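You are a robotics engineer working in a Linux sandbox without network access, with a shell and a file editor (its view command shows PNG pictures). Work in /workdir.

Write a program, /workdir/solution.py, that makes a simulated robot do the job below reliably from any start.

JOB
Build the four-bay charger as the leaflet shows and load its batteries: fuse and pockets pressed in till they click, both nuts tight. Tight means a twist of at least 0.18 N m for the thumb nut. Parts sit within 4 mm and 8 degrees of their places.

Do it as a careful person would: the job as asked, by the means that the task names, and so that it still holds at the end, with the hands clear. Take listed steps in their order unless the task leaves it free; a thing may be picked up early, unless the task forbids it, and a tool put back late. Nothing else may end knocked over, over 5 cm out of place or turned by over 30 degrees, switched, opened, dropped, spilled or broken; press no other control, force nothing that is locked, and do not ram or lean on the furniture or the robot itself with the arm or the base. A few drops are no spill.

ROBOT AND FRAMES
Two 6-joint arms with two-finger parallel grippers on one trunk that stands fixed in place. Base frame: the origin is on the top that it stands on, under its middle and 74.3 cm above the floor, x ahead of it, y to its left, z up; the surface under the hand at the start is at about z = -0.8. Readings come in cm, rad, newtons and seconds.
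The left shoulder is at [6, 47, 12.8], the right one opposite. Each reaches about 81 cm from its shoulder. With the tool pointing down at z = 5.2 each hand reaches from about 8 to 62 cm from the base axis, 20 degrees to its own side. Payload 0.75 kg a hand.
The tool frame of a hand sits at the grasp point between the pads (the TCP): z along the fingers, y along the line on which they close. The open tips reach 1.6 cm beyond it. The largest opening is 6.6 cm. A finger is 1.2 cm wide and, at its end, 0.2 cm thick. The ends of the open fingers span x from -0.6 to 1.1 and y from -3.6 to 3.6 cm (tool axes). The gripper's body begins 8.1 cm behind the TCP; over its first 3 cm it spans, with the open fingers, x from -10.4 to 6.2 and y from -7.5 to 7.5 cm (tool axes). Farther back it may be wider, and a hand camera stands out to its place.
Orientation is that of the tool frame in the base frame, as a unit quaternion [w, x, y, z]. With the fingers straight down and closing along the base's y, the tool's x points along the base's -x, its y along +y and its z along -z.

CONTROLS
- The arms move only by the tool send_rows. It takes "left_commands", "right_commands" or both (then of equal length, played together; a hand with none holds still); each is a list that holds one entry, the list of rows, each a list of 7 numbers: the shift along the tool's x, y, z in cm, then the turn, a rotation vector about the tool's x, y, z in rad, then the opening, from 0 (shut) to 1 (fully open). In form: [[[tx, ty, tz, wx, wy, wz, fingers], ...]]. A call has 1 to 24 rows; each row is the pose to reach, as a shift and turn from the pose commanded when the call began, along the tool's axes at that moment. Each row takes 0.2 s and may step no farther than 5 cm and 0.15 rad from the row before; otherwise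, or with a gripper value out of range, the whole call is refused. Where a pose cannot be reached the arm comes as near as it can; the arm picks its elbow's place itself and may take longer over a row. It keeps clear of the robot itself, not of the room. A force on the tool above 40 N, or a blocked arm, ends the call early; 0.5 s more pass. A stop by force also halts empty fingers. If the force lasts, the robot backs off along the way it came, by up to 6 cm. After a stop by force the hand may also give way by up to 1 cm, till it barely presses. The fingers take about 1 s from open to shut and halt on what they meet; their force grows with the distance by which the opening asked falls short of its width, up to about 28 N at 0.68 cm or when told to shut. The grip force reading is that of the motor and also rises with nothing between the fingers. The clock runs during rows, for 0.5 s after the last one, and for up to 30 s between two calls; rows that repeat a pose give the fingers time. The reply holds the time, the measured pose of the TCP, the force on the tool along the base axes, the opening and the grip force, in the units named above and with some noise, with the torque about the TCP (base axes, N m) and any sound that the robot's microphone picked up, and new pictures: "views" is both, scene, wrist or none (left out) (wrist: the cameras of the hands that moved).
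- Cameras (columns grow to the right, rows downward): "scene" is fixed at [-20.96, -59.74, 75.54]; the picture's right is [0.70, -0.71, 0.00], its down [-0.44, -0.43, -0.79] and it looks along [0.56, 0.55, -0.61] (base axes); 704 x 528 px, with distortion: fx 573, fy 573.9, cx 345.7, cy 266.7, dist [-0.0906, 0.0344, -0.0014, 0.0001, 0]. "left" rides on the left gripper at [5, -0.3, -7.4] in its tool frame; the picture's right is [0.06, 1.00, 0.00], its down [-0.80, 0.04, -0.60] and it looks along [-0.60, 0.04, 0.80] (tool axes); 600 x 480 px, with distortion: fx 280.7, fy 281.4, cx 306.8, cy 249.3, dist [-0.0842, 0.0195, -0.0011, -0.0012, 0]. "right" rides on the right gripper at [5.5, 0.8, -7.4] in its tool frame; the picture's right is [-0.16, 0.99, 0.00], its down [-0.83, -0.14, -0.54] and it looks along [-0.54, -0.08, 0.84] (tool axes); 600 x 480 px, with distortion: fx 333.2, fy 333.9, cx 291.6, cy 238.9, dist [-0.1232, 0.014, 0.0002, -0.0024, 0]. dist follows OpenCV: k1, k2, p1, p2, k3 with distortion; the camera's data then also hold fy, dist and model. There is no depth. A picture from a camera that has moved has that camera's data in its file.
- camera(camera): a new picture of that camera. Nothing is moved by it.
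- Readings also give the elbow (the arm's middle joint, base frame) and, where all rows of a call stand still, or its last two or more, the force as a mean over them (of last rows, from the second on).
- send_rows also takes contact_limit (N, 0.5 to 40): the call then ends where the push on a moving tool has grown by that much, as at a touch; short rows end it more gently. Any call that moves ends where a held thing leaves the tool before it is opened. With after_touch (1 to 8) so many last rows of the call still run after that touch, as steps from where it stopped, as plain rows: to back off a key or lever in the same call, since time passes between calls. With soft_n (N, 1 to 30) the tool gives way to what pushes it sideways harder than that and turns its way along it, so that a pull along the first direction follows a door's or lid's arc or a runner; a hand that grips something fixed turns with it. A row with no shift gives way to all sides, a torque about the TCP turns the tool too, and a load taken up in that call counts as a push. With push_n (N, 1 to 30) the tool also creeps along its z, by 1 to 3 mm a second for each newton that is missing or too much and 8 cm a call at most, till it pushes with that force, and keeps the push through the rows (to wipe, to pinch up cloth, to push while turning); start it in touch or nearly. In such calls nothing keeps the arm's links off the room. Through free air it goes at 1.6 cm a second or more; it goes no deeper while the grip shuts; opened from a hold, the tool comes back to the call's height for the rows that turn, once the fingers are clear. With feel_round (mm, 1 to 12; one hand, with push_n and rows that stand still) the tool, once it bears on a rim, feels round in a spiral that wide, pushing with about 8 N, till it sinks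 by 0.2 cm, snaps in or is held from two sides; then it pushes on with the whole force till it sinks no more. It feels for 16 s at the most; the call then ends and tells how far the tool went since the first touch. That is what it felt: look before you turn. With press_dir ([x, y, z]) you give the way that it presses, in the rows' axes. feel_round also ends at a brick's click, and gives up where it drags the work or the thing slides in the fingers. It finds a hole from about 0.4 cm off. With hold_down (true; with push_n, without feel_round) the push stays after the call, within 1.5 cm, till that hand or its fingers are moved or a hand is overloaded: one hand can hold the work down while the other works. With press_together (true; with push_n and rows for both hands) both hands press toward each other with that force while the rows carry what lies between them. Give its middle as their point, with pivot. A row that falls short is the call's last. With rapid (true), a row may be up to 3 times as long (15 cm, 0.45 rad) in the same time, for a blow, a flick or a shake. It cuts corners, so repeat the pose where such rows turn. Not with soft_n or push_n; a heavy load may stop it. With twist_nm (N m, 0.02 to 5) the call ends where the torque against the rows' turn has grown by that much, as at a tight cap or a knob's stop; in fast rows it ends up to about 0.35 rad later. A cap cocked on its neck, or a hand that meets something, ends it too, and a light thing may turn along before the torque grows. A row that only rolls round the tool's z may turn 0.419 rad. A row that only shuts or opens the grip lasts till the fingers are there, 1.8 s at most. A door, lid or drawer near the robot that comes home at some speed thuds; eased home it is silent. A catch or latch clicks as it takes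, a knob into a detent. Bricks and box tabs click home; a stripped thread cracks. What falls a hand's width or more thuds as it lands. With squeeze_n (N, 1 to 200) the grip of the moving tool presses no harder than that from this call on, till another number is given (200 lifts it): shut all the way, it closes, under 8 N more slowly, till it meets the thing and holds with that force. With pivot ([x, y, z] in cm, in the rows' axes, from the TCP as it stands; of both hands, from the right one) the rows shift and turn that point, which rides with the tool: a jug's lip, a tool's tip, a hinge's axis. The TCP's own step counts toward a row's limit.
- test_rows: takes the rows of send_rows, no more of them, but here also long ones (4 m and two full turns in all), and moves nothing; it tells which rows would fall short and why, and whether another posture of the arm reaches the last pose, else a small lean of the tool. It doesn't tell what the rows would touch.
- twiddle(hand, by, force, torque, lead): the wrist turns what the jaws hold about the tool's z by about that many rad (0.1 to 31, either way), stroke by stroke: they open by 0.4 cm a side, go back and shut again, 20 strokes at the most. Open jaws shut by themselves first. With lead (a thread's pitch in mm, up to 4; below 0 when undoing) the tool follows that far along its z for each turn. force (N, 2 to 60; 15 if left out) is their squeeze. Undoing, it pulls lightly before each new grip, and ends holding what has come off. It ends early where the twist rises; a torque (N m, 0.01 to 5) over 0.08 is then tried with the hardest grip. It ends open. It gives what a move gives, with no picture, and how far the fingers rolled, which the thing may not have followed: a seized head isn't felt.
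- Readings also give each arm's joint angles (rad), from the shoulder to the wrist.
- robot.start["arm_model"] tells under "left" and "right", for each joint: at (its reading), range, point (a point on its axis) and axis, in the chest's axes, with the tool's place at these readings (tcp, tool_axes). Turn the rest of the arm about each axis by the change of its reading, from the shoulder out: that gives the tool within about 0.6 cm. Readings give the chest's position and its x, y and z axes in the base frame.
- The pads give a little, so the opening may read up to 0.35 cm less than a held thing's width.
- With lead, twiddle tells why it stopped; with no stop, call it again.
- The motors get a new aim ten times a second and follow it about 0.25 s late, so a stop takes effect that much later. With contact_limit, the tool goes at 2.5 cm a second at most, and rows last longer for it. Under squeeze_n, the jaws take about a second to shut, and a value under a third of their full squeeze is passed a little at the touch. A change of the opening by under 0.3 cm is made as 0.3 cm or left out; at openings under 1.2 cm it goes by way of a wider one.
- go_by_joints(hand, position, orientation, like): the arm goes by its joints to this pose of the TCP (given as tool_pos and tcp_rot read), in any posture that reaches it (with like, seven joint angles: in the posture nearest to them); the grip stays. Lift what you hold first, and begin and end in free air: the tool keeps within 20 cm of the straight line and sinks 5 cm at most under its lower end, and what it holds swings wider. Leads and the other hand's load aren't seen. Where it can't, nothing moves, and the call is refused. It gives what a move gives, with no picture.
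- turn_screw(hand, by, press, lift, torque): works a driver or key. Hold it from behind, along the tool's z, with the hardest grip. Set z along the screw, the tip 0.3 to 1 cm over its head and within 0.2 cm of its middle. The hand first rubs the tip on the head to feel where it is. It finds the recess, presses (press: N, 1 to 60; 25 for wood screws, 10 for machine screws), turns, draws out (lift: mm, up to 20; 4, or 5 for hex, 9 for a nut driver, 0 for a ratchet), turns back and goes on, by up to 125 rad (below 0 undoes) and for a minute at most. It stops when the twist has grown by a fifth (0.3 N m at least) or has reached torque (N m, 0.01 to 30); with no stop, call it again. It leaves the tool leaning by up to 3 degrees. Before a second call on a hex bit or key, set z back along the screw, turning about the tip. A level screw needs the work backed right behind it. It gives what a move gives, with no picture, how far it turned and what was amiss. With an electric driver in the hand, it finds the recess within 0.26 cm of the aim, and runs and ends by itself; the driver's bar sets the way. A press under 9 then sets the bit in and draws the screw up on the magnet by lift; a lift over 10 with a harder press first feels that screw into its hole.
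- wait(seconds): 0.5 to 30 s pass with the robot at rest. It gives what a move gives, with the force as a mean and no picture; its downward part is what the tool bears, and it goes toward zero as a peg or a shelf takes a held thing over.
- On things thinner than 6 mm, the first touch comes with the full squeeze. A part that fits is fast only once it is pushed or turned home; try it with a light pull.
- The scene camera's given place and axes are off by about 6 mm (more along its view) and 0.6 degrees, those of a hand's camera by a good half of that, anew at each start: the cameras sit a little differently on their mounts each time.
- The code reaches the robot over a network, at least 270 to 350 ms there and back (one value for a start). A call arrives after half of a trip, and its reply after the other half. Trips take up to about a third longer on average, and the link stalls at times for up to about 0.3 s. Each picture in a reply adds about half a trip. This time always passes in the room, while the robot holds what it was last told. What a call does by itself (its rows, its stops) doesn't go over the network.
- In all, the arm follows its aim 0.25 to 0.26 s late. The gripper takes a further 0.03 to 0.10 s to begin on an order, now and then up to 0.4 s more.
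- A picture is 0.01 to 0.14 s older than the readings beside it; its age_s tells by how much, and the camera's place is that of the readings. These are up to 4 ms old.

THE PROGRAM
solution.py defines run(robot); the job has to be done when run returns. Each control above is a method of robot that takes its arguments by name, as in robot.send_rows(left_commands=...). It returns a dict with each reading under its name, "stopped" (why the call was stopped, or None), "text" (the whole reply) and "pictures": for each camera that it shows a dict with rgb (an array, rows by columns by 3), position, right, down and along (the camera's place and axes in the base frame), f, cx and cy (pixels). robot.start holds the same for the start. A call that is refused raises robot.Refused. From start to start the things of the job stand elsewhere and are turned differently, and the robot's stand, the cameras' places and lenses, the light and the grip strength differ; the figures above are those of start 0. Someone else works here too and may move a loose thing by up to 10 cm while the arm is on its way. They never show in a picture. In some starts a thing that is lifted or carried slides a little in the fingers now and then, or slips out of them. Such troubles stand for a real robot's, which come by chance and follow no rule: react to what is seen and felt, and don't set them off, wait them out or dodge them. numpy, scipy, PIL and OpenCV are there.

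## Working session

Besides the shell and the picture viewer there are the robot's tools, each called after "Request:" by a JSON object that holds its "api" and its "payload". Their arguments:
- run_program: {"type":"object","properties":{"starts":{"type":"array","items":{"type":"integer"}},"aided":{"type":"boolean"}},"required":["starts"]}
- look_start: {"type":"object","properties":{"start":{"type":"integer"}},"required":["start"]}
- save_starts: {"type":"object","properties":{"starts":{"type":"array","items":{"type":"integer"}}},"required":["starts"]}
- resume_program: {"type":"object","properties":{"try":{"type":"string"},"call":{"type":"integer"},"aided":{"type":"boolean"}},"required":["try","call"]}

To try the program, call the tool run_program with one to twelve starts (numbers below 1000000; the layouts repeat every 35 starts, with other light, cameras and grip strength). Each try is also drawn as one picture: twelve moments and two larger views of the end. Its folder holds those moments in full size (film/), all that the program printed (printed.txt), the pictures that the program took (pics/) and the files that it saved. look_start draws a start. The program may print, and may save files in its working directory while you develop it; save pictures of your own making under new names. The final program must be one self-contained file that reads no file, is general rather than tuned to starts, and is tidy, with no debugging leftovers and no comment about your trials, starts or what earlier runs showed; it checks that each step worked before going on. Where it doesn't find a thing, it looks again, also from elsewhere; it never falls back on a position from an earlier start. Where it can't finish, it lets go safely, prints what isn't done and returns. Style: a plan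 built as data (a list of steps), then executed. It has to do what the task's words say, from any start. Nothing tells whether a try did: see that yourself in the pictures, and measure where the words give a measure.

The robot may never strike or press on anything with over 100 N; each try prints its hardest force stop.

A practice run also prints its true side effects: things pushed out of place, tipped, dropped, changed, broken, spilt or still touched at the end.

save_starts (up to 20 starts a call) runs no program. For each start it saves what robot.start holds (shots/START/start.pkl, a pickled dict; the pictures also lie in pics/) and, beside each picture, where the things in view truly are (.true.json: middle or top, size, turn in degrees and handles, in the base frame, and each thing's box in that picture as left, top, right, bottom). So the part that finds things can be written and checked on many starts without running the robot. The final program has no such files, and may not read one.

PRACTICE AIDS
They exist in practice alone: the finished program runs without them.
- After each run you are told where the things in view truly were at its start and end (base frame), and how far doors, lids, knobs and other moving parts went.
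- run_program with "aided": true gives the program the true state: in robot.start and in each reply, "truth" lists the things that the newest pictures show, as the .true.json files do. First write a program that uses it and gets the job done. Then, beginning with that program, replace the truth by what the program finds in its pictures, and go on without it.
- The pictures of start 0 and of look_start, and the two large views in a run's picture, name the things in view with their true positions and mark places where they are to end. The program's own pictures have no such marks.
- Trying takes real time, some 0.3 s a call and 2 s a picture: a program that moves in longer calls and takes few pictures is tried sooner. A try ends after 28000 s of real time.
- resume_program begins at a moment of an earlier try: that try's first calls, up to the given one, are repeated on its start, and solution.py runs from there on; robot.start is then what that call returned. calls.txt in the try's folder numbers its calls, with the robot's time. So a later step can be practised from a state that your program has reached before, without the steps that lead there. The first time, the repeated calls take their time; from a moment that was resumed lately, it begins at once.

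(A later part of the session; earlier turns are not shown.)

```bash
cd /workdir && cat src/e_belief.py src/f_clutter.py src/h_views.py
```

```text
# --------------------------------------------------------------------------
# What is known of the arms and the parts: one Kalman filter over a tree of frames
# --------------------------------------------------------------------------

def adjoint(matrix):
    """Takes a small shift and turn from a frame's own axes to those of its parent."""
    out = np.zeros((6, 6))
    out[:3, :3] = out[3:, 3:] = matrix[:3, :3]
    out[:3, 3:] = np.cross(matrix[:3, 3], matrix[:3, :3].T).T
    return out


def spread(shift, turn):
    """A covariance from the deviations of a shift (cm) and a turn (degrees)."""
    return np.diag(np.concatenate([np.ones(3) * shift, np.ones(3) * turn * DEG]) ** 2)


class Unknown:
    """A few numbers or a pose that the filter estimates."""

    def __init__(self, value, index):
        self.value, self.index = np.array(value, float), index

    def correct(self, step):
        self.value = self.value @ nudge(step) if self.value.ndim == 2 else self.value + step


class Belief:
    ROOM = 260

    def __init__(self):
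        self.covariance = np.zeros((self.ROOM, self.ROOM))
        self.unknowns = []
        self.sizing = self.add([1.0], [[0.05 ** 2]])
        self.table = Frame(self, None, pose((0, 0, -1.0)), spread((0, 0, 0.7), (0.05, 0.05, 0)))

    @property
    def size(self):
        return float(self.sizing.value[0])

    def add(self, value, covariance):
        start = self.unknowns[-1].index.stop if self.unknowns else 0
        self.unknowns.append(Unknown(value, slice(start, start + len(covariance))))
        self.forget(self.unknowns[-1], covariance)
        return self.unknowns[-1]

    def forget(self, unknown, covariance, kept=0.0):
        """Scales what is known of an unknown by `kept`, and adds fresh uncertainty."""
        self.covariance[unknown.index] *= kept
        self.covariance[:, unknown.index] *= kept
        self.covariance[unknown.index, unknown.index] += covariance

    def learn(self, jacobian, information, gradient):
        """Takes in a measurement given in information form."""
        cross = self.covariance @ jacobian.T
        gain = cross @ np.linalg.inv(np.eye(len(gradient)) + information @ jacobian @ cross)
        self.covariance -= gain @ information @ cross.T
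        self.covariance = (self.covariance + self.covariance.T) / 2
        step = gain @ gradient
        for unknown in self.unknowns:
            unknown.correct(step[unknown.index])

    def relation(self, viewpoint, frame):
        """A frame's pose in another, and how it depends on the unknowns."""
        (first, first_jacobian), (second, second_jacobian) = viewpoint.locate(), frame.locate()
        relative = inverse(first) @ second
        return relative, second_jacobian - adjoint(inverse(relative)) @ first_jacobian


class Frame:
    """A frame at an uncertain pose in its parent."""

    def __init__(self, belief, parent, local, covariance):
        self.belief, self.parent = belief, parent
        self.local = belief.add(local, covariance)

    @property
    def pose(self):
        return self.local.value if self.parent is None else self.parent.pose @ self.local.value

    def locate(self):
        above, jacobian = self.parent.locate() if self.parent else (np.eye(4), np.zeros((6, Belief.ROOM)))
        jacobian = adjoint(inverse(self.local.value)) @ jacobian
        jacobian[:, self.local.index] += np.eye(6)
        return above @ self.local.value, jacobian

    def attach(self, parent):
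        """From now on the frame moves with another parent."""
        relative, jacobian = self.belief.relation(parent, self)
        covariance, index = self.belief.covariance, self.local.index
        rows = jacobian @ covariance
        covariance[index], covariance[:, index] = rows, rows.T
        covariance[index, index] = rows @ jacobian.T
        self.parent, self.local.value = parent, relative

    def relabel(self, turn):
        """Gives the frame other axes, for a thing that looks the same turned."""
        mapping, covariance, index = adjoint(inverse(turn)), self.belief.covariance, self.local.index
        covariance[index] = mapping @ covariance[index]
        covariance[:, index] = covariance[:, index] @ mapping.T
        self.local.value = self.local.value @ turn

    def loosen(self, covariance, about=None, kept=1.0):
        """Adds uncertainty, given in the frame `about` (by default level axes at the frame's place)."""
        about = pose(self.pose[:3, 3]) if about is None else about
        mapping = adjoint(inverse(self.pose) @ about)
        self.belief.forget(self.local, mapping @ covariance @ mapping.T, kept)

    def put(self, parent, where, covariance, about=None):
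        """Starts afresh from a pose in the base frame."""
        self.parent, self.local.value = parent, inverse(parent.pose) @ where
        self.loosen(covariance, about, kept=0.0)


class Joints:
    """The frame at the end of an arm's joints, whose readings are off and whose links sag."""

    OFFSETS = np.diag((np.array([1.5, 1.0, 1.5, 3.5, 1.5, 3.0]) * DEG) ** 2)
    SAGS = np.diag((np.array([0.0, 0.04, 0.3, 0.5, 0.7, 0.0]) * DEG) ** 2)

    def __init__(self, belief, chain):
        self.chain, self.read, self.load = chain, np.zeros(6), 0.0
        self.offset = belief.add(np.zeros(6), self.OFFSETS)
        self.sag = belief.add(np.array([0.0, 0.01, 0.2, 0.3, 0.2, 0.0]) * DEG, self.SAGS)
        self.torques = np.zeros(6)

    def set(self, read, load):
        self.read, self.load, self.torques = read, load, self.chain.torques(read, load)

    def true_for(self, read, load):
        return read + self.offset.value + self.sag.value * self.chain.torques(read, load)

    @property
    def true(self):
        return self.read + self.offset.value + self.sag.value * self.torques

    def reading_for(self, true):
        return true - self.offset.value - self.sag.value * self.chain.torques(true - self.offset.value, self.load)

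    @property
    def pose(self):
        return self.chain.tool(self.true)

    def locate(self):
        jacobian, columns = np.zeros((6, Belief.ROOM)), self.chain.jacobian(self.true)
        jacobian[:, self.offset.index], jacobian[:, self.sag.index] = columns, columns * self.torques
        return self.pose, jacobian


# --------------------------------------------------------------------------
# Keeping clear of things
# --------------------------------------------------------------------------

def boxes_at(where, middles, halves, rounding=0.0):
    """Rows of (middle, half sides, rounding, axes) for boxes given in the frame `where`."""
    count = len(middles)
    return np.hstack([carry(where, middles), np.broadcast_to(halves, (count, 3)),
                      np.broadcast_to(rounding, count)[:, None], np.tile(where[:3, :3].ravel(), (count, 1))])


def upright_boxes(where, bulk):
    x, y, length, width, bottom, top = np.array(bulk, float).reshape(-1, 6).T
    return boxes_at(where, np.stack([x, y, (bottom + top) / 2], 1), np.stack([length, width, top - bottom], 1) / 2)


def dots(points):
    """Points as balls without a radius."""
    return np.concatenate([points, np.zeros_like(points[..., :1])], -1)


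def ball_boxes(balls):
    return boxes_at(np.eye(4), balls[:, :3], 0.0, balls[:, 3])


def placed_balls(where, balls):
    """Balls given in a frame, for one pose of that frame or for many."""
    middles = balls[:, :3] @ np.swapaxes(where[..., :3, :3], -1, -2) + where[..., None, :3, 3]
    return np.concatenate([middles, np.broadcast_to(balls[:, 3:], (*middles.shape[:-1], 1))], -1)


def ball_gaps(first, second):
    """The least distance between two sets of balls."""
    one, other = first[..., :3], second[..., :3]
    squares = ((one ** 2).sum(-1)[..., :, None] + (other ** 2).sum(-1)[..., None, :]
               - 2 * one @ np.swapaxes(other, -1, -2))
    return (np.sqrt(np.abs(squares)) - first[..., :, None, 3] - second[..., None, :, 3]).min((-1, -2))


class Terrain:
    """Things of unknown shape, as heights over a grid of 1 cm."""

    CELLS = np.stack(np.meshgrid(np.arange(-6.0, 73), np.arange(-80.0, 76), indexing="ij"), -1)

    def __init__(self, heights, floor):
        self.origin = np.append(self.CELLS[0, 0], floor + 0.5)
        self.distances = ndimage.distance_transform_edt(np.arange(45) >= heights[..., None]).astype(np.float32)

    def gaps(self, balls):
        places = (balls[:, :3] - self.origin).T
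        return ndimage.map_coordinates(self.distances, places, order=1, mode="nearest") - balls[:, 3]


class Clutter:
    """Rounded boxes and terrain over a level floor."""

    FAR = 3.0

    def __init__(self, boxes, floor=-99.0, terrain=None):
        self.boxes, self.floor, self.terrain = np.concatenate(boxes).astype(np.float32), floor, terrain
        self.axes = self.boxes[:, 7:].reshape(-1, 3, 3)
        reach = (np.abs(self.axes) @ self.boxes[:, 3:6, None])[..., 0] + self.boxes[:, 6:7] + self.FAR
        self.lows, self.highs = self.boxes[:, :3] - reach, self.boxes[:, :3] + reach

    def gaps(self, balls):
        """Each ball's distance from the nearest surface, up to FAR."""
        flat = balls.reshape(-1, 4).astype(np.float32)
        gaps = np.minimum(flat[:, 2] - flat[:, 3] - self.floor, self.FAR).astype(np.float32)
        if self.terrain:
            gaps = np.minimum(gaps, self.terrain.gaps(flat))
        for first in range(0, len(flat), 20000):
            points, radii = flat[first:first + 20000, :3], flat[first:first + 20000, 3:]
            near = np.ones((len(points), len(self.boxes)), bool)
            for axis in range(3):
                near &= points[:, axis, None] + radii > self.lows[:, axis]
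                near &= points[:, axis, None] - radii < self.highs[:, axis]
            ball, which = np.nonzero(near)
            boxes = self.boxes[which, :7]
            beyond = np.abs(np.einsum("ni,nij->nj", points[ball] - boxes[:, :3], self.axes[which])) - boxes[:, 3:6]
            distance = norm(np.maximum(beyond, 0)) + np.minimum(beyond.max(1), 0)
            np.minimum.at(gaps, first + ball, distance - boxes[:, 6] - radii[ball, 0])
        return gaps.reshape(balls.shape[:-1])


# --------------------------------------------------------------------------
# Choosing where to look from
# --------------------------------------------------------------------------

def frames_along(directions, rolls):
    """Rotation matrices whose z axes are the given directions."""
    across = unit(np.cross(Y + 1e-6, directions))
    return np.stack([across, np.cross(directions, across), directions], -1) @ spins(2, rolls)


class Window:
    """The part of a hand camera's picture that its fingers leave free."""

    CELL = 6

    def __init__(self, arm, blockers):
        self.lens = arm.lens
        columns, rows = np.meshgrid(*(np.arange(self.CELL / 2, side, self.CELL) for side in self.lens.extent))
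        self.rays = self.lens.rays(np.stack([columns, rows], -1))
        free = cast(blockers, self.rays.reshape(-1, 3))[3].reshape(rows.shape) < 0
        self.room = ndimage.distance_transform_edt(np.pad(free, 1))[1:-1, 1:-1].astype(np.float32) * self.CELL

    def margins(self, points):
        """How many pixels inside the free part the points (in the camera's frame) appear."""
        pixels = self.lens.project(points)
        cells = np.clip(pixels // self.CELL, 0, np.array(self.room.shape[::-1]) - 1).astype(int)
        shown = self.lens.holds(pixels) & (points[..., 2] > 0.5 * norm(points))
        return self.room[cells[..., 1], cells[..., 0]] * shown


def viewpoints(arm, window, targets, distances, slant, clutter, count=1500):
    """Random joint angles, clear of the clutter, at which the camera has one of the targets in view."""
    random = arm.rig.random
    rays = random.choice(window.rays[window.room > 0.5 * window.room.max()], count)
    tilt, bearing = slant * np.sqrt(random.random(count)), random.uniform(0, 2 * math.pi, count)
    away = np.stack([np.sin(tilt) * np.cos(bearing), np.sin(tilt) * np.sin(bearing), np.cos(tilt)], 1)
    cameras = np.tile(np.eye(4), (count, 1, 1))
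    cameras[:, :3, :3] = (frames_along(-away, random.uniform(0, 2 * math.pi, count))
                          @ np.swapaxes(frames_along(rays, np.zeros(count)), 1, 2))
    cameras[:, :3, 3] = random.choice(targets, count) + away * random.uniform(*distances, (count, 1))
    angles = arm.chain.solve(cameras @ inverse(arm.camera.local.value))
    angles = angles[(arm.chain.room(angles) > 0.15) & (np.abs(angles[:, 3]) < 1.5)]
    return angles[arm.gaps(angles, clutter) > 2.5]


def in_cameras(arm, angles, points):
    """The camera's places at the joint angles, and the points in its frames there."""
    cameras = arm.chain.tool(angles) @ arm.camera.local.value
    return cameras[:, :3, 3], (points - cameras[:, None, :3, 3]) @ cameras[:, :3, :3]


def shortest_round(start, stops):
    """The stops in an order that keeps the way short."""
    way = [start, *stops]
    for _ in range(3):
        for first, last in itertools.combinations(range(1, len(way)), 2):
            other = way[:first] + way[first:last + 1][::-1] + way[last + 1:]
            way = min(way, other, key=lambda order: stride(np.array(order[:-1]), np.array(order[1:])).sum())
    return way[1:]


def covering_views(arm, window, points, distances, clutter, count):
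    """Joint angles from which the points are seen from near by and from several sides."""
    angles = viewpoints(arm, window, points, distances, 40 * DEG, clutter, 2500)
    eyes, seen = in_cameras(arm, angles, points)
    sides = unit(eyes[:, None] - points)
    worth = (window.margins(seen) > 20) * np.minimum(distances[0] * 1.2 / norm(seen), 1) ** 2 * sides[..., 2] ** 2
    novelty, covered, chosen = np.ones_like(worth), np.zeros(len(points)), []
    for _ in range(min(count, len(angles))):
        best = np.argmax((worth * novelty) @ 0.4 ** covered)
        covered += worth[best] * novelty[best]
        novelty = np.where(worth[best] > 0.3, np.minimum(novelty, norm(sides - sides[best]) / 0.5), novelty)
        chosen.append(angles[best])
    return shortest_round(arm.joints.true, chosen)



def side_views(arm, window, points, across, clutter, screens, count):
    """Joint angles from which the points are seen past the screens at a low angle, best along `across`."""
    middle = points.mean(0)
    angles = viewpoints(arm, window, [middle], norm(points - middle).max() + np.array([10, 22]), 70 * DEG, clutter)
    eyes, seen = in_cameras(arm, angles, points)
    lines = points + np.linspace(0.03, 0.9, 18)[:, None, None, None] * (eyes[:, None] - points)
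    shown = (screens.gaps(dots(lines)) > 0).all(0) & (window.margins(seen) > 15)
    sides, chosen = unit(eyes - middle), []
    worth = shown.mean(1) * (0.5 * norm(sides[:, :2]) + np.abs(sides @ across)) / norm(eyes - middle)
    for _ in range(min(count, np.count_nonzero(worth))):
        chosen.append(angles[worth.argmax()])
        worth = worth * np.minimum(norm(sides - sides[worth.argmax()]), 1)
    return shortest_round(arm.joints.true, chosen)
```

```bash
cd /workdir && cat src/g_arm.py
```

```text
# --------------------------------------------------------------------------
# Moving an arm
# --------------------------------------------------------------------------

class Trouble(Exception):
    """Something did not go as planned."""


LEVERS = np.array([50, 50, 35, 22, 22, 12])


def stride(first, second):
    """About how far (cm) the hand goes between two sets of joint angles."""
    return norm((second - first) * LEVERS)


def fingers_at(tool, width):
    return [Body(model, tool @ pose(side * width / 2 * Y)) for side, model in FINGERS.items()]


@dataclass(eq=False)
class View:
    """A hand camera's picture and how its arm stood."""
    picture: Picture
    arm: "Arm"
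    angles: np.ndarray
    width: float
    load: float

    def __post_init__(self):
        self.picture.white = table_colour(self) if self.pose[2, 3] > 20 and not self.load else self.arm.white
        self.arm.white = 0.8 * self.arm.white + 0.2 * self.picture.white
        other = self.arm.rig.other(self.arm)
        self.other_fingers = fingers_at(other.tool.pose, other.width)

    def window(self):
        return Window(self.arm, self.fingers)

    @property
    def pose(self):
        joints = self.arm.joints
        return joints.chain.tool(joints.true_for(self.angles, self.load)) @ self.arm.camera.local.value

    @property
    def fingers(self):
        return self.arm.fingers_seen(self.width)


class Arm:
    GIVE = np.array([0.0, 2.8, 2.6, 9.0, 6.0, 0.0]) * 1e-3    # rad by which a motor yields to 1 N m
    LEAD = np.array([2.4, 3.0, 7.3, 2.5, 3.3, 3.0]) * 1e-3    # rad by which an aim must lead to beat friction
    DRAG = np.array([0.0, 1.6, 0.0, 0.0, 0.0, 0.0]) * 1e-3    # and how much more for each N m borne
    SHAKE = np.array([8, 0, 20, 12, 12, 12]) * 1e-3           # rad of a shake that frees all joints but the shoulder
    WOBBLE = spread(0.04, 0.08)                               # what the model of the arm leaves unexplained
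    BERTH = 2.0                                               # cm kept from everything on the way

    def __init__(self, rig, side):
        start, belief = rig.robot.start, rig.belief
        self.rig, self.side = rig, side
        self.chain = Chain(start["arm_model"][side], np.array(start["chest position"]))
        self.joints = Joints(belief, self.chain)
        self.tool = Frame(belief, self.joints, np.eye(4), self.WOBBLE)
        self.held = None
        self.read(start)
        self.lens = Picture(start["pictures"][side])
        self.white = self.lens.white
        self.mount = inverse(self.chain.tool(self.joints.read)) @ self.lens.read_pose
        self.camera = Frame(belief, self.tool, self.mount, spread((0.35, 0.35, 0.7), 0.4))
        self.opening, self.trim = self.width, np.zeros(6)
        self.guess_aim()

    # ---- readings

    def stand(self, angles, load):
        moved = stride(angles, self.joints.read)
        if moved > 0:
            kept = 0.8 * math.exp(-moved / 15)
            self.tool.local.value = nudge(kept * between(np.eye(4), self.tool.local.value))
            self.rig.belief.forget(self.tool.local, (1 - kept ** 2) * self.WOBBLE, kept)
        self.joints.set(angles, load)

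    def read(self, reply):
        self.stand(np.array(reply[f"{self.side}_joint angles"])[Chain.MOVING] * self.chain.signs,
                   self.held.kind.mass if self.held else 0.0)
        self.width = reply[f"{self.side}_grip_width"]
        self.force = np.array(reply[f"{self.side}_ft_force"])
        self.twist = -np.array(reply[f"{self.side}_wrist_torque"]) @ self.tool.pose[:3, 2]

    def guess_aim(self):
        """After a call that stopped or steered by itself, the motors' aim is only known roughly."""
        self.aim, self.lead, self.aim_known = self.aim_for(self.joints.true), np.zeros(6), False

    def aim_for(self, true):
        """The joint angles to ask for, so that the arm comes to rest at `true`."""
        return self.joints.reading_for(true) - self.GIVE * self.chain.torques(true, self.joints.load)

    @property
    def friction(self):
        return self.LEAD + self.DRAG * np.abs(self.joints.torques)

    def angles_for(self, tool):
        return self.chain.solve(tool @ inverse(self.tool.local.value))

    # ---- shape

    def fingers_seen(self, width):
        """The fingers, in the camera's frame."""
        return fingers_at(inverse(self.camera.local.value), width)

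    def palm_balls(self):
        return np.vstack([PALM_BALLS, [*carry(self.mount, -Z), 1.9]])

    def hand_balls(self, width):
        finger = FINGER_BALLS + (0, width / 2, 0, 0)
        return np.vstack([finger, finger * (1, -1, 1, 1), self.palm_balls()])

    def limb_balls(self, angles):
        """Balls along the upper arm (4), the forearm (7) and the wrist (2)."""
        elbow, wrist, _, _, tool = self.chain.links(angles)
        shoulder = np.broadcast_to(self.chain.shoulder, elbow.shape)
        middles = np.concatenate([np.linspace(shoulder, elbow, 7, axis=-2)[..., 3:, :],
                                  np.linspace(elbow, wrist, 9, axis=-2)[..., 1:, :],
                                  (wrist + 4.5 * tool[..., :3, 2])[..., None, :]], -2)
        radii = np.array([5.0] * 4 + [3.0] * 3 + [3.8] * 6)[:, None]
        return np.concatenate([middles, np.broadcast_to(radii, (*middles.shape[:-1], 1))], -1)

    def load_balls(self):
        """Points on what the hand holds, in the tool's frame."""
        if not self.held:
            return np.zeros((0, 4))
        return dots(carry(self.held.frame.local.value, self.held.kind.shell * self.rig.belief.size))

    def balls(self, angles):
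        return np.vstack([placed_balls(self.chain.tool(angles), self.hand_balls(self.width)), self.limb_balls(angles)])

    def gaps(self, angles, clutter, width=None, loaded=True):
        """For each set of joint angles, the arm's distance from the clutter and from itself."""
        hand = self.hand_balls(max(self.width, self.opening) if width is None else width)
        moved = placed_balls(self.chain.tool(angles), np.vstack([hand, self.load_balls()]) if loaded else hand)
        limbs = self.limb_balls(angles)
        own = ball_gaps(moved[..., 2 * len(FINGER_BALLS):len(hand), :], limbs[..., :10, :])
        return np.minimum(clutter.gaps(np.concatenate([moved, limbs], -2)).min(-1), own)

    # ---- motion

    def call(self, control, **arguments):
        before, reply = self.width, self.rig.call(control, **arguments)
        if self.held and self.width < before - 0.3:
            self.guess_aim()
            raise Trouble("it slipped in the fingers")
        return reply

    def play(self, aims, **options):
        """Sends joint angles as rows; returns the last reply."""
        for first in range(0, len(aims), 24):
            some, origin = aims[first:first + 24], self.chain.tool(self.aim)
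            fingers = float(np.clip(self.opening / FULL_OPENING, 0, 1))
            rows = [[*between(origin, tool).tolist(), fingers] for tool in self.chain.tool(np.array(some))]
            reply = self.call("send_rows", **{f"{self.side}_commands": [rows]}, **options)
            for aim in some:
                self.aim, self.lead = aim, np.clip(self.lead + aim - self.aim, -self.friction, self.friction)
            if "out of reach" in reply["text"]:
                self.guess_aim()
                raise Trouble(f"the {self.side} arm does not get there")
            if reply["stopped"] or "push_n" in options:
                self.guess_aim()
                break
        return reply

    def may_reach(self, tool):
        """Asks the robot, which keeps its hands off its own body, whether it would take a pose."""
        origin, goal = self.chain.tool(self.aim), self.chain.tool(self.aim_for(self.angles_for(tool)))
        rows = [[*between(origin, shifted(goal, height * Z)).tolist(), 0.8] for height in (12, -0.4)]
        text = self.rig.call("test_rows", **{f"{self.side}_commands": [rows]})["text"]
        return not re.search("no clear posture|row 2: the arm would meet", text)

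    def rows_along(self, corners, pace):
        """Joint angles, one set for a row, from the present aim through the corners."""
        aims = [self.aim]
        for corner in corners:
            tools = self.chain.tool(np.linspace(aims[-1], corner, 9))
            steps = 8 * np.array([between(first, second) for first, second in zip(tools, tools[1:])])
            count = int(max(norm(steps[:, :3]).max() / pace, norm(steps[:, 3:]).max() / 0.135)) + 1
            aims += list(np.linspace(aims[-1], corner, count + 1)[1:]) + [corner]
        return aims[1:-1]

    def renew_aim(self):
        """Tells the arm a whole pose again, so that its aim is known."""
        self.guess_aim()
        tool = self.chain.tool(self.aim)
        like = np.insert(self.aim * self.chain.signs, 2, 0.0)
        try:
            reply = self.call("go_by_joints", hand=self.side, position=tool[:3, 3].tolist(), like=like.tolist(),
                              orientation=np.roll(Rotation.from_matrix(tool[:3, :3]).as_quat(), 1).tolist())
            self.aim_known = not reply["stopped"]
        except self.rig.robot.Refused:
            pass

    def route(self, goal, clutter):
        """Corners of a clear way to the goal, from a roadmap whose edges are checked when needed."""
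        ends, random = np.array([self.joints.true, goal]), self.rig.random
        allowed = self.gaps(ends, clutter) - 0.15

        def clear(angles):
            needed = np.minimum(self.BERTH, (allowed + 0.08 * stride(angles[:, None], ends)).min(1))
            return self.gaps(angles, clutter) >= needed

        def passable(first, second):
            line = np.linspace(first, second, int(stride(first, second) / 1.5) + 3)
            return clear(line[1::4]).all() and clear(line).all()

        if passable(*ends):
            return [goal]
        for count, scatter in ((40, 1.0), (100, 6.0), (200, 14.0)):
            shares = np.clip(random.uniform(-0.4, 1.4, (count, 1)), 0, 1)
            tools = self.chain.tool(ends[0] + shares * (ends[1] - ends[0]))
            lifts = random.uniform(0.05, 1, (count, 1))
            tools[:, :3, 3] += lifts * (22 * Z + scatter * random.normal(size=(count, 3)))
            nodes = self.chain.solve(tools)
            nodes[::3, 3:] = (ends[0] + shares * (ends[1] - ends[0]))[::3, 3:]
            nodes[1::3, 3:5] += random.random((len(nodes[1::3]), 1)) * ((0, 1.3) - nodes[1::3, 3:5])
            nodes = np.clip(nodes, self.chain.low + 0.05, self.chain.high - 0.05)
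            nodes = np.vstack([ends, nodes[clear(nodes)]])
            lengths, checked = stride(nodes[:, None], nodes) + 3, set()
            for _ in range(150):
                before = dijkstra(lengths, indices=1, return_predecessors=True)[1]
                if before[0] < 0:
                    break
                way = [0]
                while way[-1] != 1:
                    way.append(before[way[-1]])
                for edge in zip(way, way[1:]):
                    if edge not in checked and not passable(*nodes[list(edge)]):
                        lengths[edge] = lengths[edge[::-1]] = 0
                        break
                    checked.add(edge)
                else:
                    return list(nodes[way[1:]])
        raise Trouble(f"the {self.side} arm finds no clear way")

    def travel(self, goal, clutter):
        """Goes round the clutter to the given joint angles."""
        self.trim = np.zeros(6)
        for corner in self.route(goal, clutter):
            if not self.aim_known and self.gaps(self.joints.true, clutter) > 1.5:
                self.renew_aim()
            rows = self.rows_along([self.aim_for(corner)], 2.5 if self.held else 3.5)
            eased = rows[:-1] + [0.3 * ([self.aim] + rows)[-2] + 0.7 * rows[-1], rows[-1]]
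            reply = self.play(eased)
            if reply["stopped"] or stride(self.joints.true, corner) > 5:
                self.guess_aim()
                raise Trouble(f"the {self.side} arm was held up on its way ({reply['stopped']})")

    def glide(self, tool, pace=1.0, **options):
        """Moves the tool straight to a pose, leading each joint by what its friction takes."""
        here = self.tool.pose
        step = between(here, tool)
        count = int(max(norm(step[:3]) / pace, norm(step[3:]) / 0.08)) + 1
        course = self.angles_for(np.array([here @ nudge(step * k / count) for k in range(count + 1)]))
        course = np.clip(np.unwrap(course, axis=0), self.chain.low - 0.02, self.chain.high + 0.02)
        lead, aims = self.lead, []
        for before, angles in zip(course, course[1:]):
            lead = np.where(np.abs(angles - course[0]) > 1e-3, np.sign(angles - before) * self.friction, lead)
            aims.append(self.aim_for(angles) + lead)
        return self.play(self.rows_along(aims[:1], 4.0) + aims[1:], **options)

    def rise(self, clutter):
        """Goes up, or back along the fingers, as far as that is clear and within reach."""
        here = self.tool.pose
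        ways = [unit(Z - lean * here[:3, 2]) * far for far in (6, 3) for lean in ((0, 1) if self.held else (9, 1, 0))]
        for way in ways if here[2, 3] < 20 else ():
            course = self.angles_for(np.array([shifted(here, way * share) for share in np.linspace(0, 1, 7)]))
            gaps = self.gaps(course, clutter, loaded=False)
            if self.chain.room(course).min() > 0 and gaps.min() > min(gaps[0] - 0.1, 0.5):
                self.glide(shifted(here, way), 0.7)
                return

    def shifts(self, angles, point):
        """How a point of the tool moves in the base frame with each joint: 3 x 6."""
        return self.chain.tool(angles)[:3, :3] @ (adjoint(pose(-point)) @ self.chain.jacobian(angles))[:3]

    def poised(self, tool, point, height):
        """The joint angles from which the shoulder alone lowers the point by `height` and the tool into its pose."""
        angles = self.angles_for(tool)
        angles[1] += height / self.shifts(angles, point)[2, 1]
        return angles

    def astray(self, goal, point):
        """By how much (cm) the point would pass beside its goal if the shoulder alone went on."""
        shifts, miss = self.shifts(goal, point), goal - self.joints.true
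        way = shifts @ miss
        twist = (self.chain.axes(goal)[1].T @ miss)[2]
        return math.hypot(norm(way - shifts[:, 1] * way[2] / shifts[2, 1]), 2 * twist)

    def settle(self, goal, point, tolerance):
        """Lets the joints swing out about the goal, where friction would hold them short of it."""
        for count in range(10):
            if self.astray(goal, point) < tolerance * (1 + 0.1 * count):
                break
            aim = self.aim_for(goal) + self.trim
            self.play([aim - share * self.SHAKE for share in (1, -0.8, 0.64, -0.5, 0.4, -0.3, 0.2, -0.1, 0)])
            self.trim += (goal - self.joints.true) * (self.SHAKE > 0) / (1.5 + 0.5 * count)

    def dip(self, point, depth):
        """Lowers the point by the shoulder alone, so that the other joints keep their places."""
        start = self.aim.copy()
        start[1] += self.friction[1] - self.lead[1]
        end = start.copy()
        end[1] -= depth / self.shifts(self.joints.true, point)[2, 1]
        return self.play(list(np.linspace(start, end, int(depth / 0.25) + 2)))

    def roll(self, turn, **options):
        """Turns the last joint alone."""
        shares = np.linspace(0, 1, int(abs(turn) / 0.25) + 2)[1:, None]
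        return self.play(list(self.aim + shares * turn * np.eye(6)[5]), **options)

    def free_rolls(self, angles, clutter):
        """The ends of the widest range, up to half a turn, through which the last joint can turn there."""
        rolled = np.tile(angles, (31, 1))
        rolled[:, 5] = np.linspace(self.chain.low[5] + 0.15, self.chain.high[5] - 0.15, len(rolled))
        gaps = clutter.gaps(placed_balls(self.chain.tool(rolled), self.palm_balls())).min(1)
        runs, _ = ndimage.label(gaps > gaps.max() - 1.5)
        first, last = rolled[runs == np.bincount(runs)[1:].argmax() + 1, 5][[0, -1]]
        spare = max(last - first - 3.0, 0) / 2
        return first + spare, last - spare

    def push(self, force, **options):
        """Creeps straight down till the tool presses with that force, then relaxes."""
        reply = self.play([self.aim] * 6, push_n=force, press_dir=(-self.tool.pose[2, :3]).tolist(), **options)
        self.renew_aim()
        return reply

    def set_opening(self, opening, **options):
        self.opening = opening
        return self.play([self.aim] * 2, **options)

    def look(self):
        picture = Picture(self.call("camera", camera=self.side)["pictures"][self.side])
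        return View(picture, self, self.joints.read, self.width, self.joints.load)


class Rig:
    """The robot's two arms and the filter that they share."""

    def __init__(self, robot):
        self.robot, self.belief, self.random = robot, Belief(), np.random.default_rng(0)
        self.arms, self.clicks = [Arm(self, side) for side in ("left", "right")], 0

    def call(self, control, **arguments):
        reply = getattr(self.robot, control)(**arguments)
        self.clicks += bool(re.search(r"heard:.*(click|snap)", reply.get("text", "")))
        for arm in self.arms:
            if f"{arm.side}_joint angles" in reply:
                arm.read(reply)
        return reply

    @property
    def free_arms(self):
        return [arm for arm in self.arms if not arm.held]

    def other(self, arm):
        return self.arms[arm is self.arms[0]]
```

```bash
cd /workdir && cat src/i_detect.py src/j_world.py
```

```text
# --------------------------------------------------------------------------
# Finding things in a set of views
# --------------------------------------------------------------------------

BENCH = np.array([[-6.0, -60.0], [72.0, 70.0]])    # corners of the area that the arms can work in


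def table_colour(view):
    """The commonest colour where the view shows the bench."""
    rays = view.window.rays[view.window.room > 0]
    eye, down = view.pose[:3, 3], rays @ view.pose[:3, :3].T
    spots = eye[:2] + down[:, :2] * eye[2] / np.maximum(-down[:, 2:], 1e-3)
    inside = ((spots > (8, -55)) & (spots < (55, 55))).all(1)
    colours = view.picture.colours(view.picture.project(rays[inside] if inside.sum() > 200 else rays))
    light = colours.mean(1)
    return np.median(colours[light >= 0.6 * np.percentile(light, 85)], axis=0) + 1


def grain(sharp, soft):
    """Tones in which fine contrast takes the place of lightness."""
    return np.concatenate([np.minimum(3 * np.abs(sharp - soft)[..., :1], 0.4), sharp[..., 1:]], -1)


def top_view(views, corners, height, cell, grainy=False):
    """The views laid over each other on a level plane: what lies at that height comes out sharp."""
    xs, ys = (np.arange(low, high, cell, dtype=np.float32) for low, high in np.transpose(corners))
    points = np.stack([*np.meshgrid(xs, ys), np.full((len(ys), len(xs)), height, np.float32)], -1)
    total, weights = np.zeros(points.shape, np.float32), np.full(points.shape[:2], 1e-4, np.float32)
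    for view in views:
        seen = carry(inverse(view.pose).astype(np.float32), points)
        far = norm(seen)
        steep = (view.pose[2, 3] - height) / far
        near = (steep > 0.55) & (seen[..., 2] > 0.55 * far)
        weight = np.minimum(view.window.margins(seen[near]) / 20, 1) ** 2 * (25 * steep[near] / far[near]) ** 2
        pixels = view.picture.project(seen[near])
        found = view.picture.tones(pixels, 0.7 if grainy else 4 * cell)
        total[near] += weight[:, None] * (grain(found, view.picture.tones(pixels, 2.0)) if grainy else found)
        weights[near] += weight
    shown = (ndimage.find_objects((weights > 1e-3).astype(int)) or [np.s_[:1, :1]])[0]
    return points[shown], cv2.GaussianBlur(total[shown] / weights[shown][..., None], (0, 0), 0.7)


class Rest:
    """One way in which a kind of thing can lie on a level floor, with its look from above."""

    def __init__(self, kind, turn=(0, 0, 0), floor=0.0, focus=None, cell=0.25, grainy=False):
        self.kind, self.cell, self.grainy = kind, cell, grainy
        corners = kind.model.corners @ rot(turn).T
        low, high = corners.min(0), corners.max(0)
        self.pose = pose([*-(low + high)[:2] / 2, floor - low[2]], rot(turn))
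        self.half = (high - low)[:2] / 2
        self.focus = floor + (high[2] - low[2] if focus is None else focus)
        upright = abs(self.pose[2, 2]) > 0.9
        period = 2 * math.pi / (len(kind.twins) if upright else 1)
        count = 1 if upright and kind.round else int(period * max(norm(self.half) / cell / 2.5, 4))
        self.yaws = np.arange(count) * period / count

    def pattern(self):
        """What `top_view` shows of the thing (three layers), and where that counts (the fourth)."""
        reach = int((norm(self.half) + 1) / self.cell)
        steps = (np.arange(4 * reach + 2) / 2 - reach - 0.25) * self.cell
        points = np.stack([*np.meshgrid(steps, steps), np.full((len(steps),) * 2, self.focus)], -1)
        layers = []
        for bearing in np.arange(8) * math.pi / 4:
            eye = rot(Z * bearing) @ (35, 0, 60)
            colours = cast([Body(self.kind.look, shifted(self.pose, -eye))], unit(points - eye).reshape(-1, 3))[1]
            found = tones(colours / TABLE).reshape(points.shape)
            layers.append(grain(found, cv2.GaussianBlur(found, (0, 0), 1.3)) if self.grainy else found)
        counts = (np.abs(points[..., :2]) < self.half + 0.8).all(-1)
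        blurred = cv2.GaussianBlur(np.mean(layers, 0), (0, 0), 1.6)
        return cv2.resize(np.dstack([blurred, counts]), None, fx=0.5, fy=0.5, interpolation=cv2.INTER_AREA)

    def candidates(self, views, corners, floor, size, count):
        """The poses at which the views look most like the thing, with their likeness."""
        points, picture = top_view(views, corners, floor + self.focus * size, self.cell * size, self.grainy)
        light, power = picture[..., 0].copy(), (picture ** 2).sum(2)
        side, scores = len(self.pattern), []
        layers = [k for k in range(3) if np.ptp(self.pattern[..., k]) > 0.1]
        for yaw in self.yaws:
            spun = cv2.warpAffine(self.pattern, cv2.getRotationMatrix2D((side // 2,) * 2, -yaw / DEG, 1), (side, side))
            wanted, weight = spun[..., :3], spun[..., 3] / spun[..., 3].sum()
            wanted[..., 0] -= (wanted[..., 0] * weight).sum()
            common = sum(cv2.filter2D(picture[..., k], -1, wanted[..., k] * weight) for k in layers)
            found = cv2.filter2D(power, -1, weight) - cv2.filter2D(light, -1, weight) ** 2
            own = ((wanted ** 2).sum(2) * weight).sum()
            scores.append(common / np.sqrt(own * (np.abs(found) + 0.1 * own)))
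        best, yaws = np.max(scores, 0), self.yaws[np.argmax(scores, 0)]
        peaks = np.argwhere(best == ndimage.maximum_filter(best, 7))
        peaks = peaks[np.argsort(-best[tuple(peaks.T)])[:count]]
        local = pose(self.pose[:3, 3] * size, self.pose[:3, :3])
        return [(float(best[i, j]), pose([*points[i, j, :2], floor], rot(Z * yaws[i, j])) @ local) for i, j in peaks]


USUAL_RESTS = {
    CHASSIS: Rest(CHASSIS, focus=1.6, cell=0.5), COVER: Rest(COVER, focus=COVER_TOP, cell=0.6),
    PACK_RACK: Rest(PACK_RACK, focus=4.0, cell=0.4), CARD_RACK: Rest(CARD_RACK, focus=RACK_FLOOR, cell=0.4),
    PACK: Rest(PACK, floor=RACK_FLOOR, focus=6.7), CARD: Rest(CARD, floor=RACK_FLOOR, focus=3.6),
    SUPPLY: Rest(SUPPLY, cell=0.3, grainy=True), POCKET: Rest(POCKET, QUARTER * X, focus=1.5), FAN: Rest(FAN, focus=3.0),
    CAPACITOR: Rest(CAPACITOR), FUSE: Rest(FUSE, QUARTER * Y), NUT: Rest(NUT, cell=0.2), HOLDER: Rest(HOLDER, focus=1.0),
}


@functools.lru_cache(maxsize=None)
def other_rests(kind):
    """The ways in which a thing may lie after a fall."""
    rests = [USUAL_RESTS[kind]]
    for turn in FACES_DOWN if kind not in (CHASSIS, COVER) else ():
        if all((rest.pose @ twin)[2, :3] @ rot(turn)[2] < 0.9 for rest in rests for twin in kind.twins):
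            rests.append(Rest(kind, turn))
    return rests[1:]


def nearby(body, bodies):
    """Those of the bodies (all in a camera's frame) that overlap the first one in the picture."""
    def extent(one):
        return math.asin(min(one.radius / norm(one.middle), 1)) + 2 * (one.radius > norm(one.middle))
    return [other for other in bodies if angle(body.middle, other.middle) < extent(body) + extent(other)]


def knurled(picture, nut):
    """Whether the rim shows the scallops of a thumb nut."""
    turns = np.arange(180) * 2 * math.pi / 180
    rims = np.array([[(r * math.cos(a), r * math.sin(a), NUT.model.high[2]) for a in turns] for r in (1.08, 1.15, 1.22)])
    waves = np.abs(np.fft.rfft(picture.colours(picture.project(nut.points(rims))).mean((0, 2))))
    return waves[NUT_SCALLOPS] > 2.2 * np.median(waves[NUT_SCALLOPS - 4:NUT_SCALLOPS + 5])


@dataclass(eq=False)
class Find:
    """A pose at which a kind of thing may lie, and how well (0 to 1) its edges and colours agree with the views."""
    kind: Kind
    pose: np.ndarray
    score: float = 0.0


def witnesses(body, views, bodies, count):
    """The views that show a body best, each with what else stands about it."""
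    ranked = []
    for view in views:
        seen = body.seen_from(view.pose)
        if view.window.margins(seen.middle) > 0:
            others = view.fingers + nearby(seen, [other.seen_from(view.pose) for other in bodies])
            share = Surface(view.picture, seen, others).share
            if share > 0.3:
                ranked.append((share / norm(seen.middle), view, others))
    return [entry[1:] for entry in sorted(ranked, key=lambda entry: -entry[0])[:count]]


def examine(kind, where, size, witnessed, level=True):
    """Fits a thing, which may be known to rest on a level floor, to a few views; scores it by the better half."""
    upright, turn = adjoint(pose(kind.model.middle * size, where[:3, :3].T)), min(25 / kind.model.radius, 8)
    doubt = upright @ (spread((0.3, 0.3, 0.06), (0.5, 0.5, turn)) if level else spread(0.3, turn)) @ upright.T
    slack, marks = np.pad(spread(0.07, 0.15), (0, 1)), [0.0]
    for view, others in witnessed:
        guess = Body(kind.look, where, size).seen_from(view.pose)
        result = fit(view.picture, guess, np.pad(doubt, (0, 1)) + slack, others, 200)
        if result.match > 0.35:
            information, gradient = result.told(guess, slack)
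            doubt = np.linalg.inv(np.linalg.inv(doubt) + information[:6, :6])
            where = where @ nudge(doubt @ gradient[:6])
            doubt *= 2
    for view, others in witnessed:
        result = fit(view.picture, Body(kind.look, where, size).seen_from(view.pose), slack, others, 200)
        mark = result.match * math.sqrt(Surface(view.picture, result.body, others).match())
        marks.append(mark / 3 if kind is NUT and not knurled(view.picture, result.body) else mark)
    return Find(kind, where, float(np.mean(sorted(marks)[-max(len(marks) // 2, 2):])))


def likeness(kind, where, size, witnessed):
    """How well (0 to 1) a thing's colours agree with the views."""
    return np.mean([Surface(view.picture, Body(kind.look, where, size).seen_from(view.pose), others).match()
                    for view, others in witnessed])


def half_turned(kind, where, size):
    """The pose of a thing turned about the vertical through its middle."""
    middle = pose(carry(where, kind.model.middle * size))
    return middle @ turned(math.pi * Z) @ inverse(middle) @ where


def bare_table(view):
    """Which pixels of a view, at a third of its size, belong to wide and even patches of the table's colour."""
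    small = cv2.resize(smoothed(view.picture, 1.0), None, fx=1 / 3, fy=1 / 3, interpolation=cv2.INTER_AREA)
    found = tones(small / view.picture.white)
    slope = np.hypot(*(norm(change) for change in np.gradient(found, axis=(0, 1))))
    patches = ndimage.label((slope < 0.025) & (np.abs(found[..., 0] + 0.07) < 0.25) & (norm(found[..., 1:]) < 0.12))[0]
    return (patches > 0) & (np.bincount(patches.ravel())[patches] > 0.02 * patches.size)


def carve(views, bodies, cells, floor, levels=30):
    """How high (cm) unknown things may stand on the cells: no higher than where the table is seen past them."""
    points = np.concatenate(np.broadcast_arrays(cells[..., None, :1], cells[..., None, 1:],
                                                floor + 0.5 + np.arange(levels)[:, None]), -1).astype(np.float32)
    looks, clears = np.zeros(points.shape[:-1]), np.zeros(points.shape[:-1])
    for view in views:
        bare, picture = bare_table(view), view.picture
        far = cast([body.seen_from(view.pose) for body in bodies], view.window.rays.reshape(-1, 3))[0]
        far = ndimage.minimum_filter(far.reshape(view.window.room.shape), 3)
        far = cv2.resize(far, bare.shape[::-1], interpolation=cv2.INTER_NEAREST)
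        room = 3 * ndimage.distance_transform_edt(bare | (far < 500))
        seen = carry(inverse(view.pose).astype(np.float32), points)
        shown = view.window.margins(seen) > 12
        column, row = (picture.project(seen[shown]) / 3).astype(int).T
        distance = norm(seen[shown])
        passed = distance < np.where(bare, 1e3, far)[row, column] + 1
        looks[shown] += passed
        clears[shown] += passed & (room[row, column] * distance > 0.5 * picture.focal[0])
    return np.cumprod(clears <= 0.2 * looks, -1).sum(-1)


# --------------------------------------------------------------------------
# The things on the bench
# --------------------------------------------------------------------------

class Thing:
    def __init__(self, kind, belief):
        self.kind, self.belief = kind, belief
        self.found = self.fast = self.fitted = False
        self.frame = Frame(belief, belief.table, np.eye(4), np.zeros((6, 6)))

    @property
    def pose(self):
        return self.frame.pose

    @property
    def body(self):
        return Body(self.kind.model, self.pose, self.belief.size)

    @property
    def boxes(self):
        return boxes_at(self.pose, self.kind.middles * self.belief.size, self.kind.halves * self.belief.size)


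class World:
    KIT = {CHASSIS: 1, COVER: 1, PACK: 4, PACK_RACK: 1, CARD: 4, CARD_RACK: 1, SUPPLY: 1, POCKET: 4, FAN: 1,
           CAPACITOR: 1, FUSE: 1, NUT: 2, HOLDER: 1}

    def __init__(self, rig):
        self.rig, self.belief = rig, rig.belief
        self.things = [Thing(kind, self.belief) for kind, count in self.KIT.items() for _ in range(count)]
        self.chassis, self.cover = self.things[:2]
        self.terrain = None
        self.feet = np.vstack([upright_boxes(np.eye(4), TRUNK)]
                              + [upright_boxes(pose(arm.chain.shoulder * (1, 1, 0)), ARM_FOOT) for arm in rig.arms])

    @property
    def floor(self):
        return self.belief.table.pose[2, 3]

    @property
    def work(self):
        """What shows of the charger."""
        return self.cover if self.cover.fitted else self.chassis

    def bodies(self, *but):
        return [thing.body for thing in self.things if thing.found and thing not in but]

    def clutter(self, arm=None, but=None, reserved=()):
        """What is in the way; with an arm given, the other arm too.  Before the bench is mapped, all that is low."""
        others = [other.balls(other.joints.true) for other in self.rig.arms if arm and other is not arm]
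        boxes = [self.feet + FEET_MARGIN * np.eye(16)[6]] + [ball_boxes(balls) for balls in (*others, *reserved)]
        if not self.terrain:
            return Clutter(boxes + [upright_boxes(np.eye(4), UNMAPPED)], 10.0)
        boxes += [thing.boxes for thing in self.things if thing.found and thing is not but]
        return Clutter(boxes, self.floor, self.terrain)

    def map_terrain(self, views):
        """Maps what is neither a known thing nor the robot.  What reaches to the back is a leaning leaflet."""
        cells = Terrain.CELLS
        heights = carve(views, self.bodies(), cells, self.floor) - 1.5
        solid = ndimage.median_filter(heights, 3) > 3
        behind = np.cumsum(np.cumprod(solid[::-1], 0)[::-1], 0) * (np.abs(cells[..., 1]) < 58)
        heights = np.where(behind > 0, np.minimum(heights, behind / math.tan(LEAFLET_LEAN)), heights)
        ground = np.concatenate([cells, np.full_like(cells, (self.floor + 0.5, 0))], -1)
        known = Clutter([thing.boxes for thing in self.things if thing.found]).gaps(ground)
        heights[(known < np.where(behind > 0, 1.0, 1.8)) | (heights < 1)] = 0
        heights[(Clutter([self.feet]).gaps(ground) < 2.5) | ((cells[..., 0] < 18) & (heights > 12))] = 0
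        heights[-1] = 40
        self.terrain = Terrain(heights, self.floor)

    def sight(self, view, thing, least=0.42, fewest=25):
        """Fits a thing to a view; the filter learns from the fit if it is good.  Returns the fit or None."""
        belief, arm = self.belief, view.arm
        relative, jacobian = belief.relation(arm.camera, thing.frame)
        jacobian = np.vstack([jacobian, np.eye(1, Belief.ROOM)])
        guess, radius = Body(thing.kind.model, relative, belief.size), thing.kind.model.radius
        others = [body.seen_from(arm.camera.pose) for body in self.bodies(thing) + view.other_fingers]
        others = view.fingers + nearby(guess, others)
        slack = np.diag([0.012] * 3 + [0.012 / radius] * 3 + [0.025 / radius]) ** 2
        result = fit(view.picture, guess, 2 * jacobian @ belief.covariance @ jacobian.T + slack, others, rivals=4)
        if result.match < least or result.points < fewest:
            return None
        belief.learn(jacobian, *result.told(guess, slack))
        return result

    def calibrate(self, views):
        """Learns the errors of the arms from those of the views that show the chassis."""
        stands = [(arm.joints.read, arm.joints.load) for arm in self.rig.arms]
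        corners = self.chassis.body.points(CHASSIS.middles)
        shares = [np.mean(view.window.margins(carry(inverse(view.pose), corners)) > 0) for view in views]
        waiting, used = [views[k] for k in np.argsort(shares)[::-1] if shares[k] > 0.4], []
        for view in waiting * 2:
            view.arm.stand(view.angles, view.load)
            if view not in used and self.sight(view, self.chassis, 0.58, 150):
                used.append(view)
        for arm, stand in zip(self.rig.arms, stands):
            arm.stand(*stand)
        return used

    def spot_chassis(self, views):
        """Finds the chassis before the arms are calibrated, in one view at a time."""
        middle = np.array([[28.0, y, 0.0] for y in (-10, 0, 10, 20)])
        for view in sorted(views, key=lambda one: -one.window.margins(carry(inverse(one.pose), middle)).sum()):
            for score, where in USUAL_RESTS[CHASSIS].candidates([view], BENCH, self.floor, self.belief.size, 1):
                guess = Body(CHASSIS.model, where, self.belief.size).seen_from(view.pose)
                if score > 0.45 and fit(view.picture, guess, np.pad(spread(1.2, 3), (0, 1)), view.fingers).match > 0.6:
                    self.chassis.frame.put(self.belief.table, where, spread((2, 2, 0), (0, 0, 4)))
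                    self.chassis.found = self.chassis.fitted = True
                    return
        raise Trouble("the chassis is not to be seen")

    def lose(self, thing):
        """The thing is not where it was thought to be; that place is kept as a hint."""
        thing.frame.attach(self.belief.table)
        thing.found = False

    def study(self, thing, views, guesses):
        """Finds out how a thing sits, which may be raised or tilted."""
        witnessed = witnesses(thing.body, views, self.bodies(thing), 5)
        best = max((examine(thing.kind, where, self.belief.size, witnessed[::order], level)
                    for where in guesses for order, level in ((1, True), (1, False), (-1, False))),
                   key=lambda find: find.score)
        thing.frame.put(thing.frame.parent, best.pose, spread(0.1, 1.5))
        if best.score < DOUBTFUL:
            self.lose(thing)

    def follow_work(self, views, corners):
        """Finds the chassis, or the cover on it, after it has been moved; what is fitted goes along."""
        top, size = self.work, self.belief.size
        loose = [thing.body for thing in self.things if thing.found and not thing.fitted]
        for _, where in USUAL_RESTS[top.kind].candidates(views, corners, top.pose[2, 3], size, 3):
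            find = examine(top.kind, where, size, witnesses(Body(top.kind.model, where, size), views, loose, 5))
            if find.score > DOUBTFUL:
                where = min(find.pose @ top.kind.twins, key=lambda twin: norm(between(top.pose, twin)[3:]))
                self.chassis.frame.put(self.belief.table, where @ inverse(top.pose) @ self.chassis.pose, RESTING)
                return

    def missing(self, kind):
        return [thing for thing in self.things if thing.kind is kind and not thing.found]

    def taken(self, kind, where):
        """Whether a thing at that pose would stand in something else."""
        boxes = [self.feet] + [thing.boxes for thing in self.things if thing.found and thing.kind not in RACKS.get(kind, ())]
        core = carry(where, (0.6 * kind.shell + 0.4 * kind.model.middle) * self.belief.size)
        return Clutter(boxes).gaps(dots(core)).min() < 0

    def guesses(self, rest, views, corners):
        """Poses worth trying for a thing: the places in its rack, then what looks like it from above."""
        size = self.belief.size
        if rest.kind in RACKS and rest is USUAL_RESTS[rest.kind]:
            kind, pitch = RACKS[rest.kind]
            for rack in self.present(kind):
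                for slot in (*SLOTS, -1, 0, 1):
                    yield rack.pose @ pose(np.array([slot * pitch, 0, RACK_FLOOR]) * size, rot(Z * QUARTER * (kind is PACK_RACK)))
        for _, where in rest.candidates(views, corners, self.floor, size, 200):
            yield where

    def present(self, kind):
        return [thing for thing in self.things if thing.kind is kind and thing.found]

    def search(self, rests, views, corners, most=10):
        """Looks in the views for the missing things that may lie in those ways."""
        size, finds = self.belief.size, []
        for rest in rests:
            kind, wanted, tried = rest.kind, len(self.missing(rest.kind)), []
            for where in self.guesses(rest, views, corners) if wanted else ():
                if sum(find.score > SURE for find in tried) >= wanted or len(tried) >= wanted + most:
                    break
                spot = carry(where, kind.model.middle * size)
                if self.taken(kind, where) or any(norm(spot - carry(find.pose, kind.model.middle * size)) < 1.5
                                                  for find in tried if find.score > SURE):
                    continue
                witnessed = witnesses(Body(kind.model, where, size), views, self.bodies(), 5)
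                find = examine(kind, where, size, witnessed)
                if find.score > DOUBTFUL / 2 and rest.yaws[-1] > math.pi:
                    other = examine(kind, half_turned(kind, find.pose, size), size, witnessed)
                    witnessed = witnesses(Body(kind.model, where, size), views, self.bodies(), 16)
                    find = max(find, other, key=lambda one: one.score + 4 * likeness(kind, one.pose, size, witnessed))
                tried.append(find)
            finds += tried
        for find in sorted(finds, key=lambda one: -one.score):
            if find.score > DOUBTFUL and not self.taken(find.kind, find.pose):
                for thing in self.missing(find.kind)[:1]:
                    thing.frame.put(self.belief.table, find.pose, RESTING)
                    thing.found = True
        return finds


FEET_MARGIN = 0.8    # cm that the robot keeps off its own body at the least
LEAFLET_LEAN = 30 * DEG
UNMAPPED = [(80, 0, 60, 300, 0, 34), (90, 0, 50, 300, 0, 200), (35, -90, 70, 56, 0, 24)]
RESTING = spread((0.25, 0.25, 0.1), (0.5, 0.5, 3))    # how well a thing that has just been found is known
SURE, DOUBTFUL = 0.47, 0.35
RACKS = {CARD: (CARD_RACK, 3.6), PACK: (PACK_RACK, 4.6)}
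```

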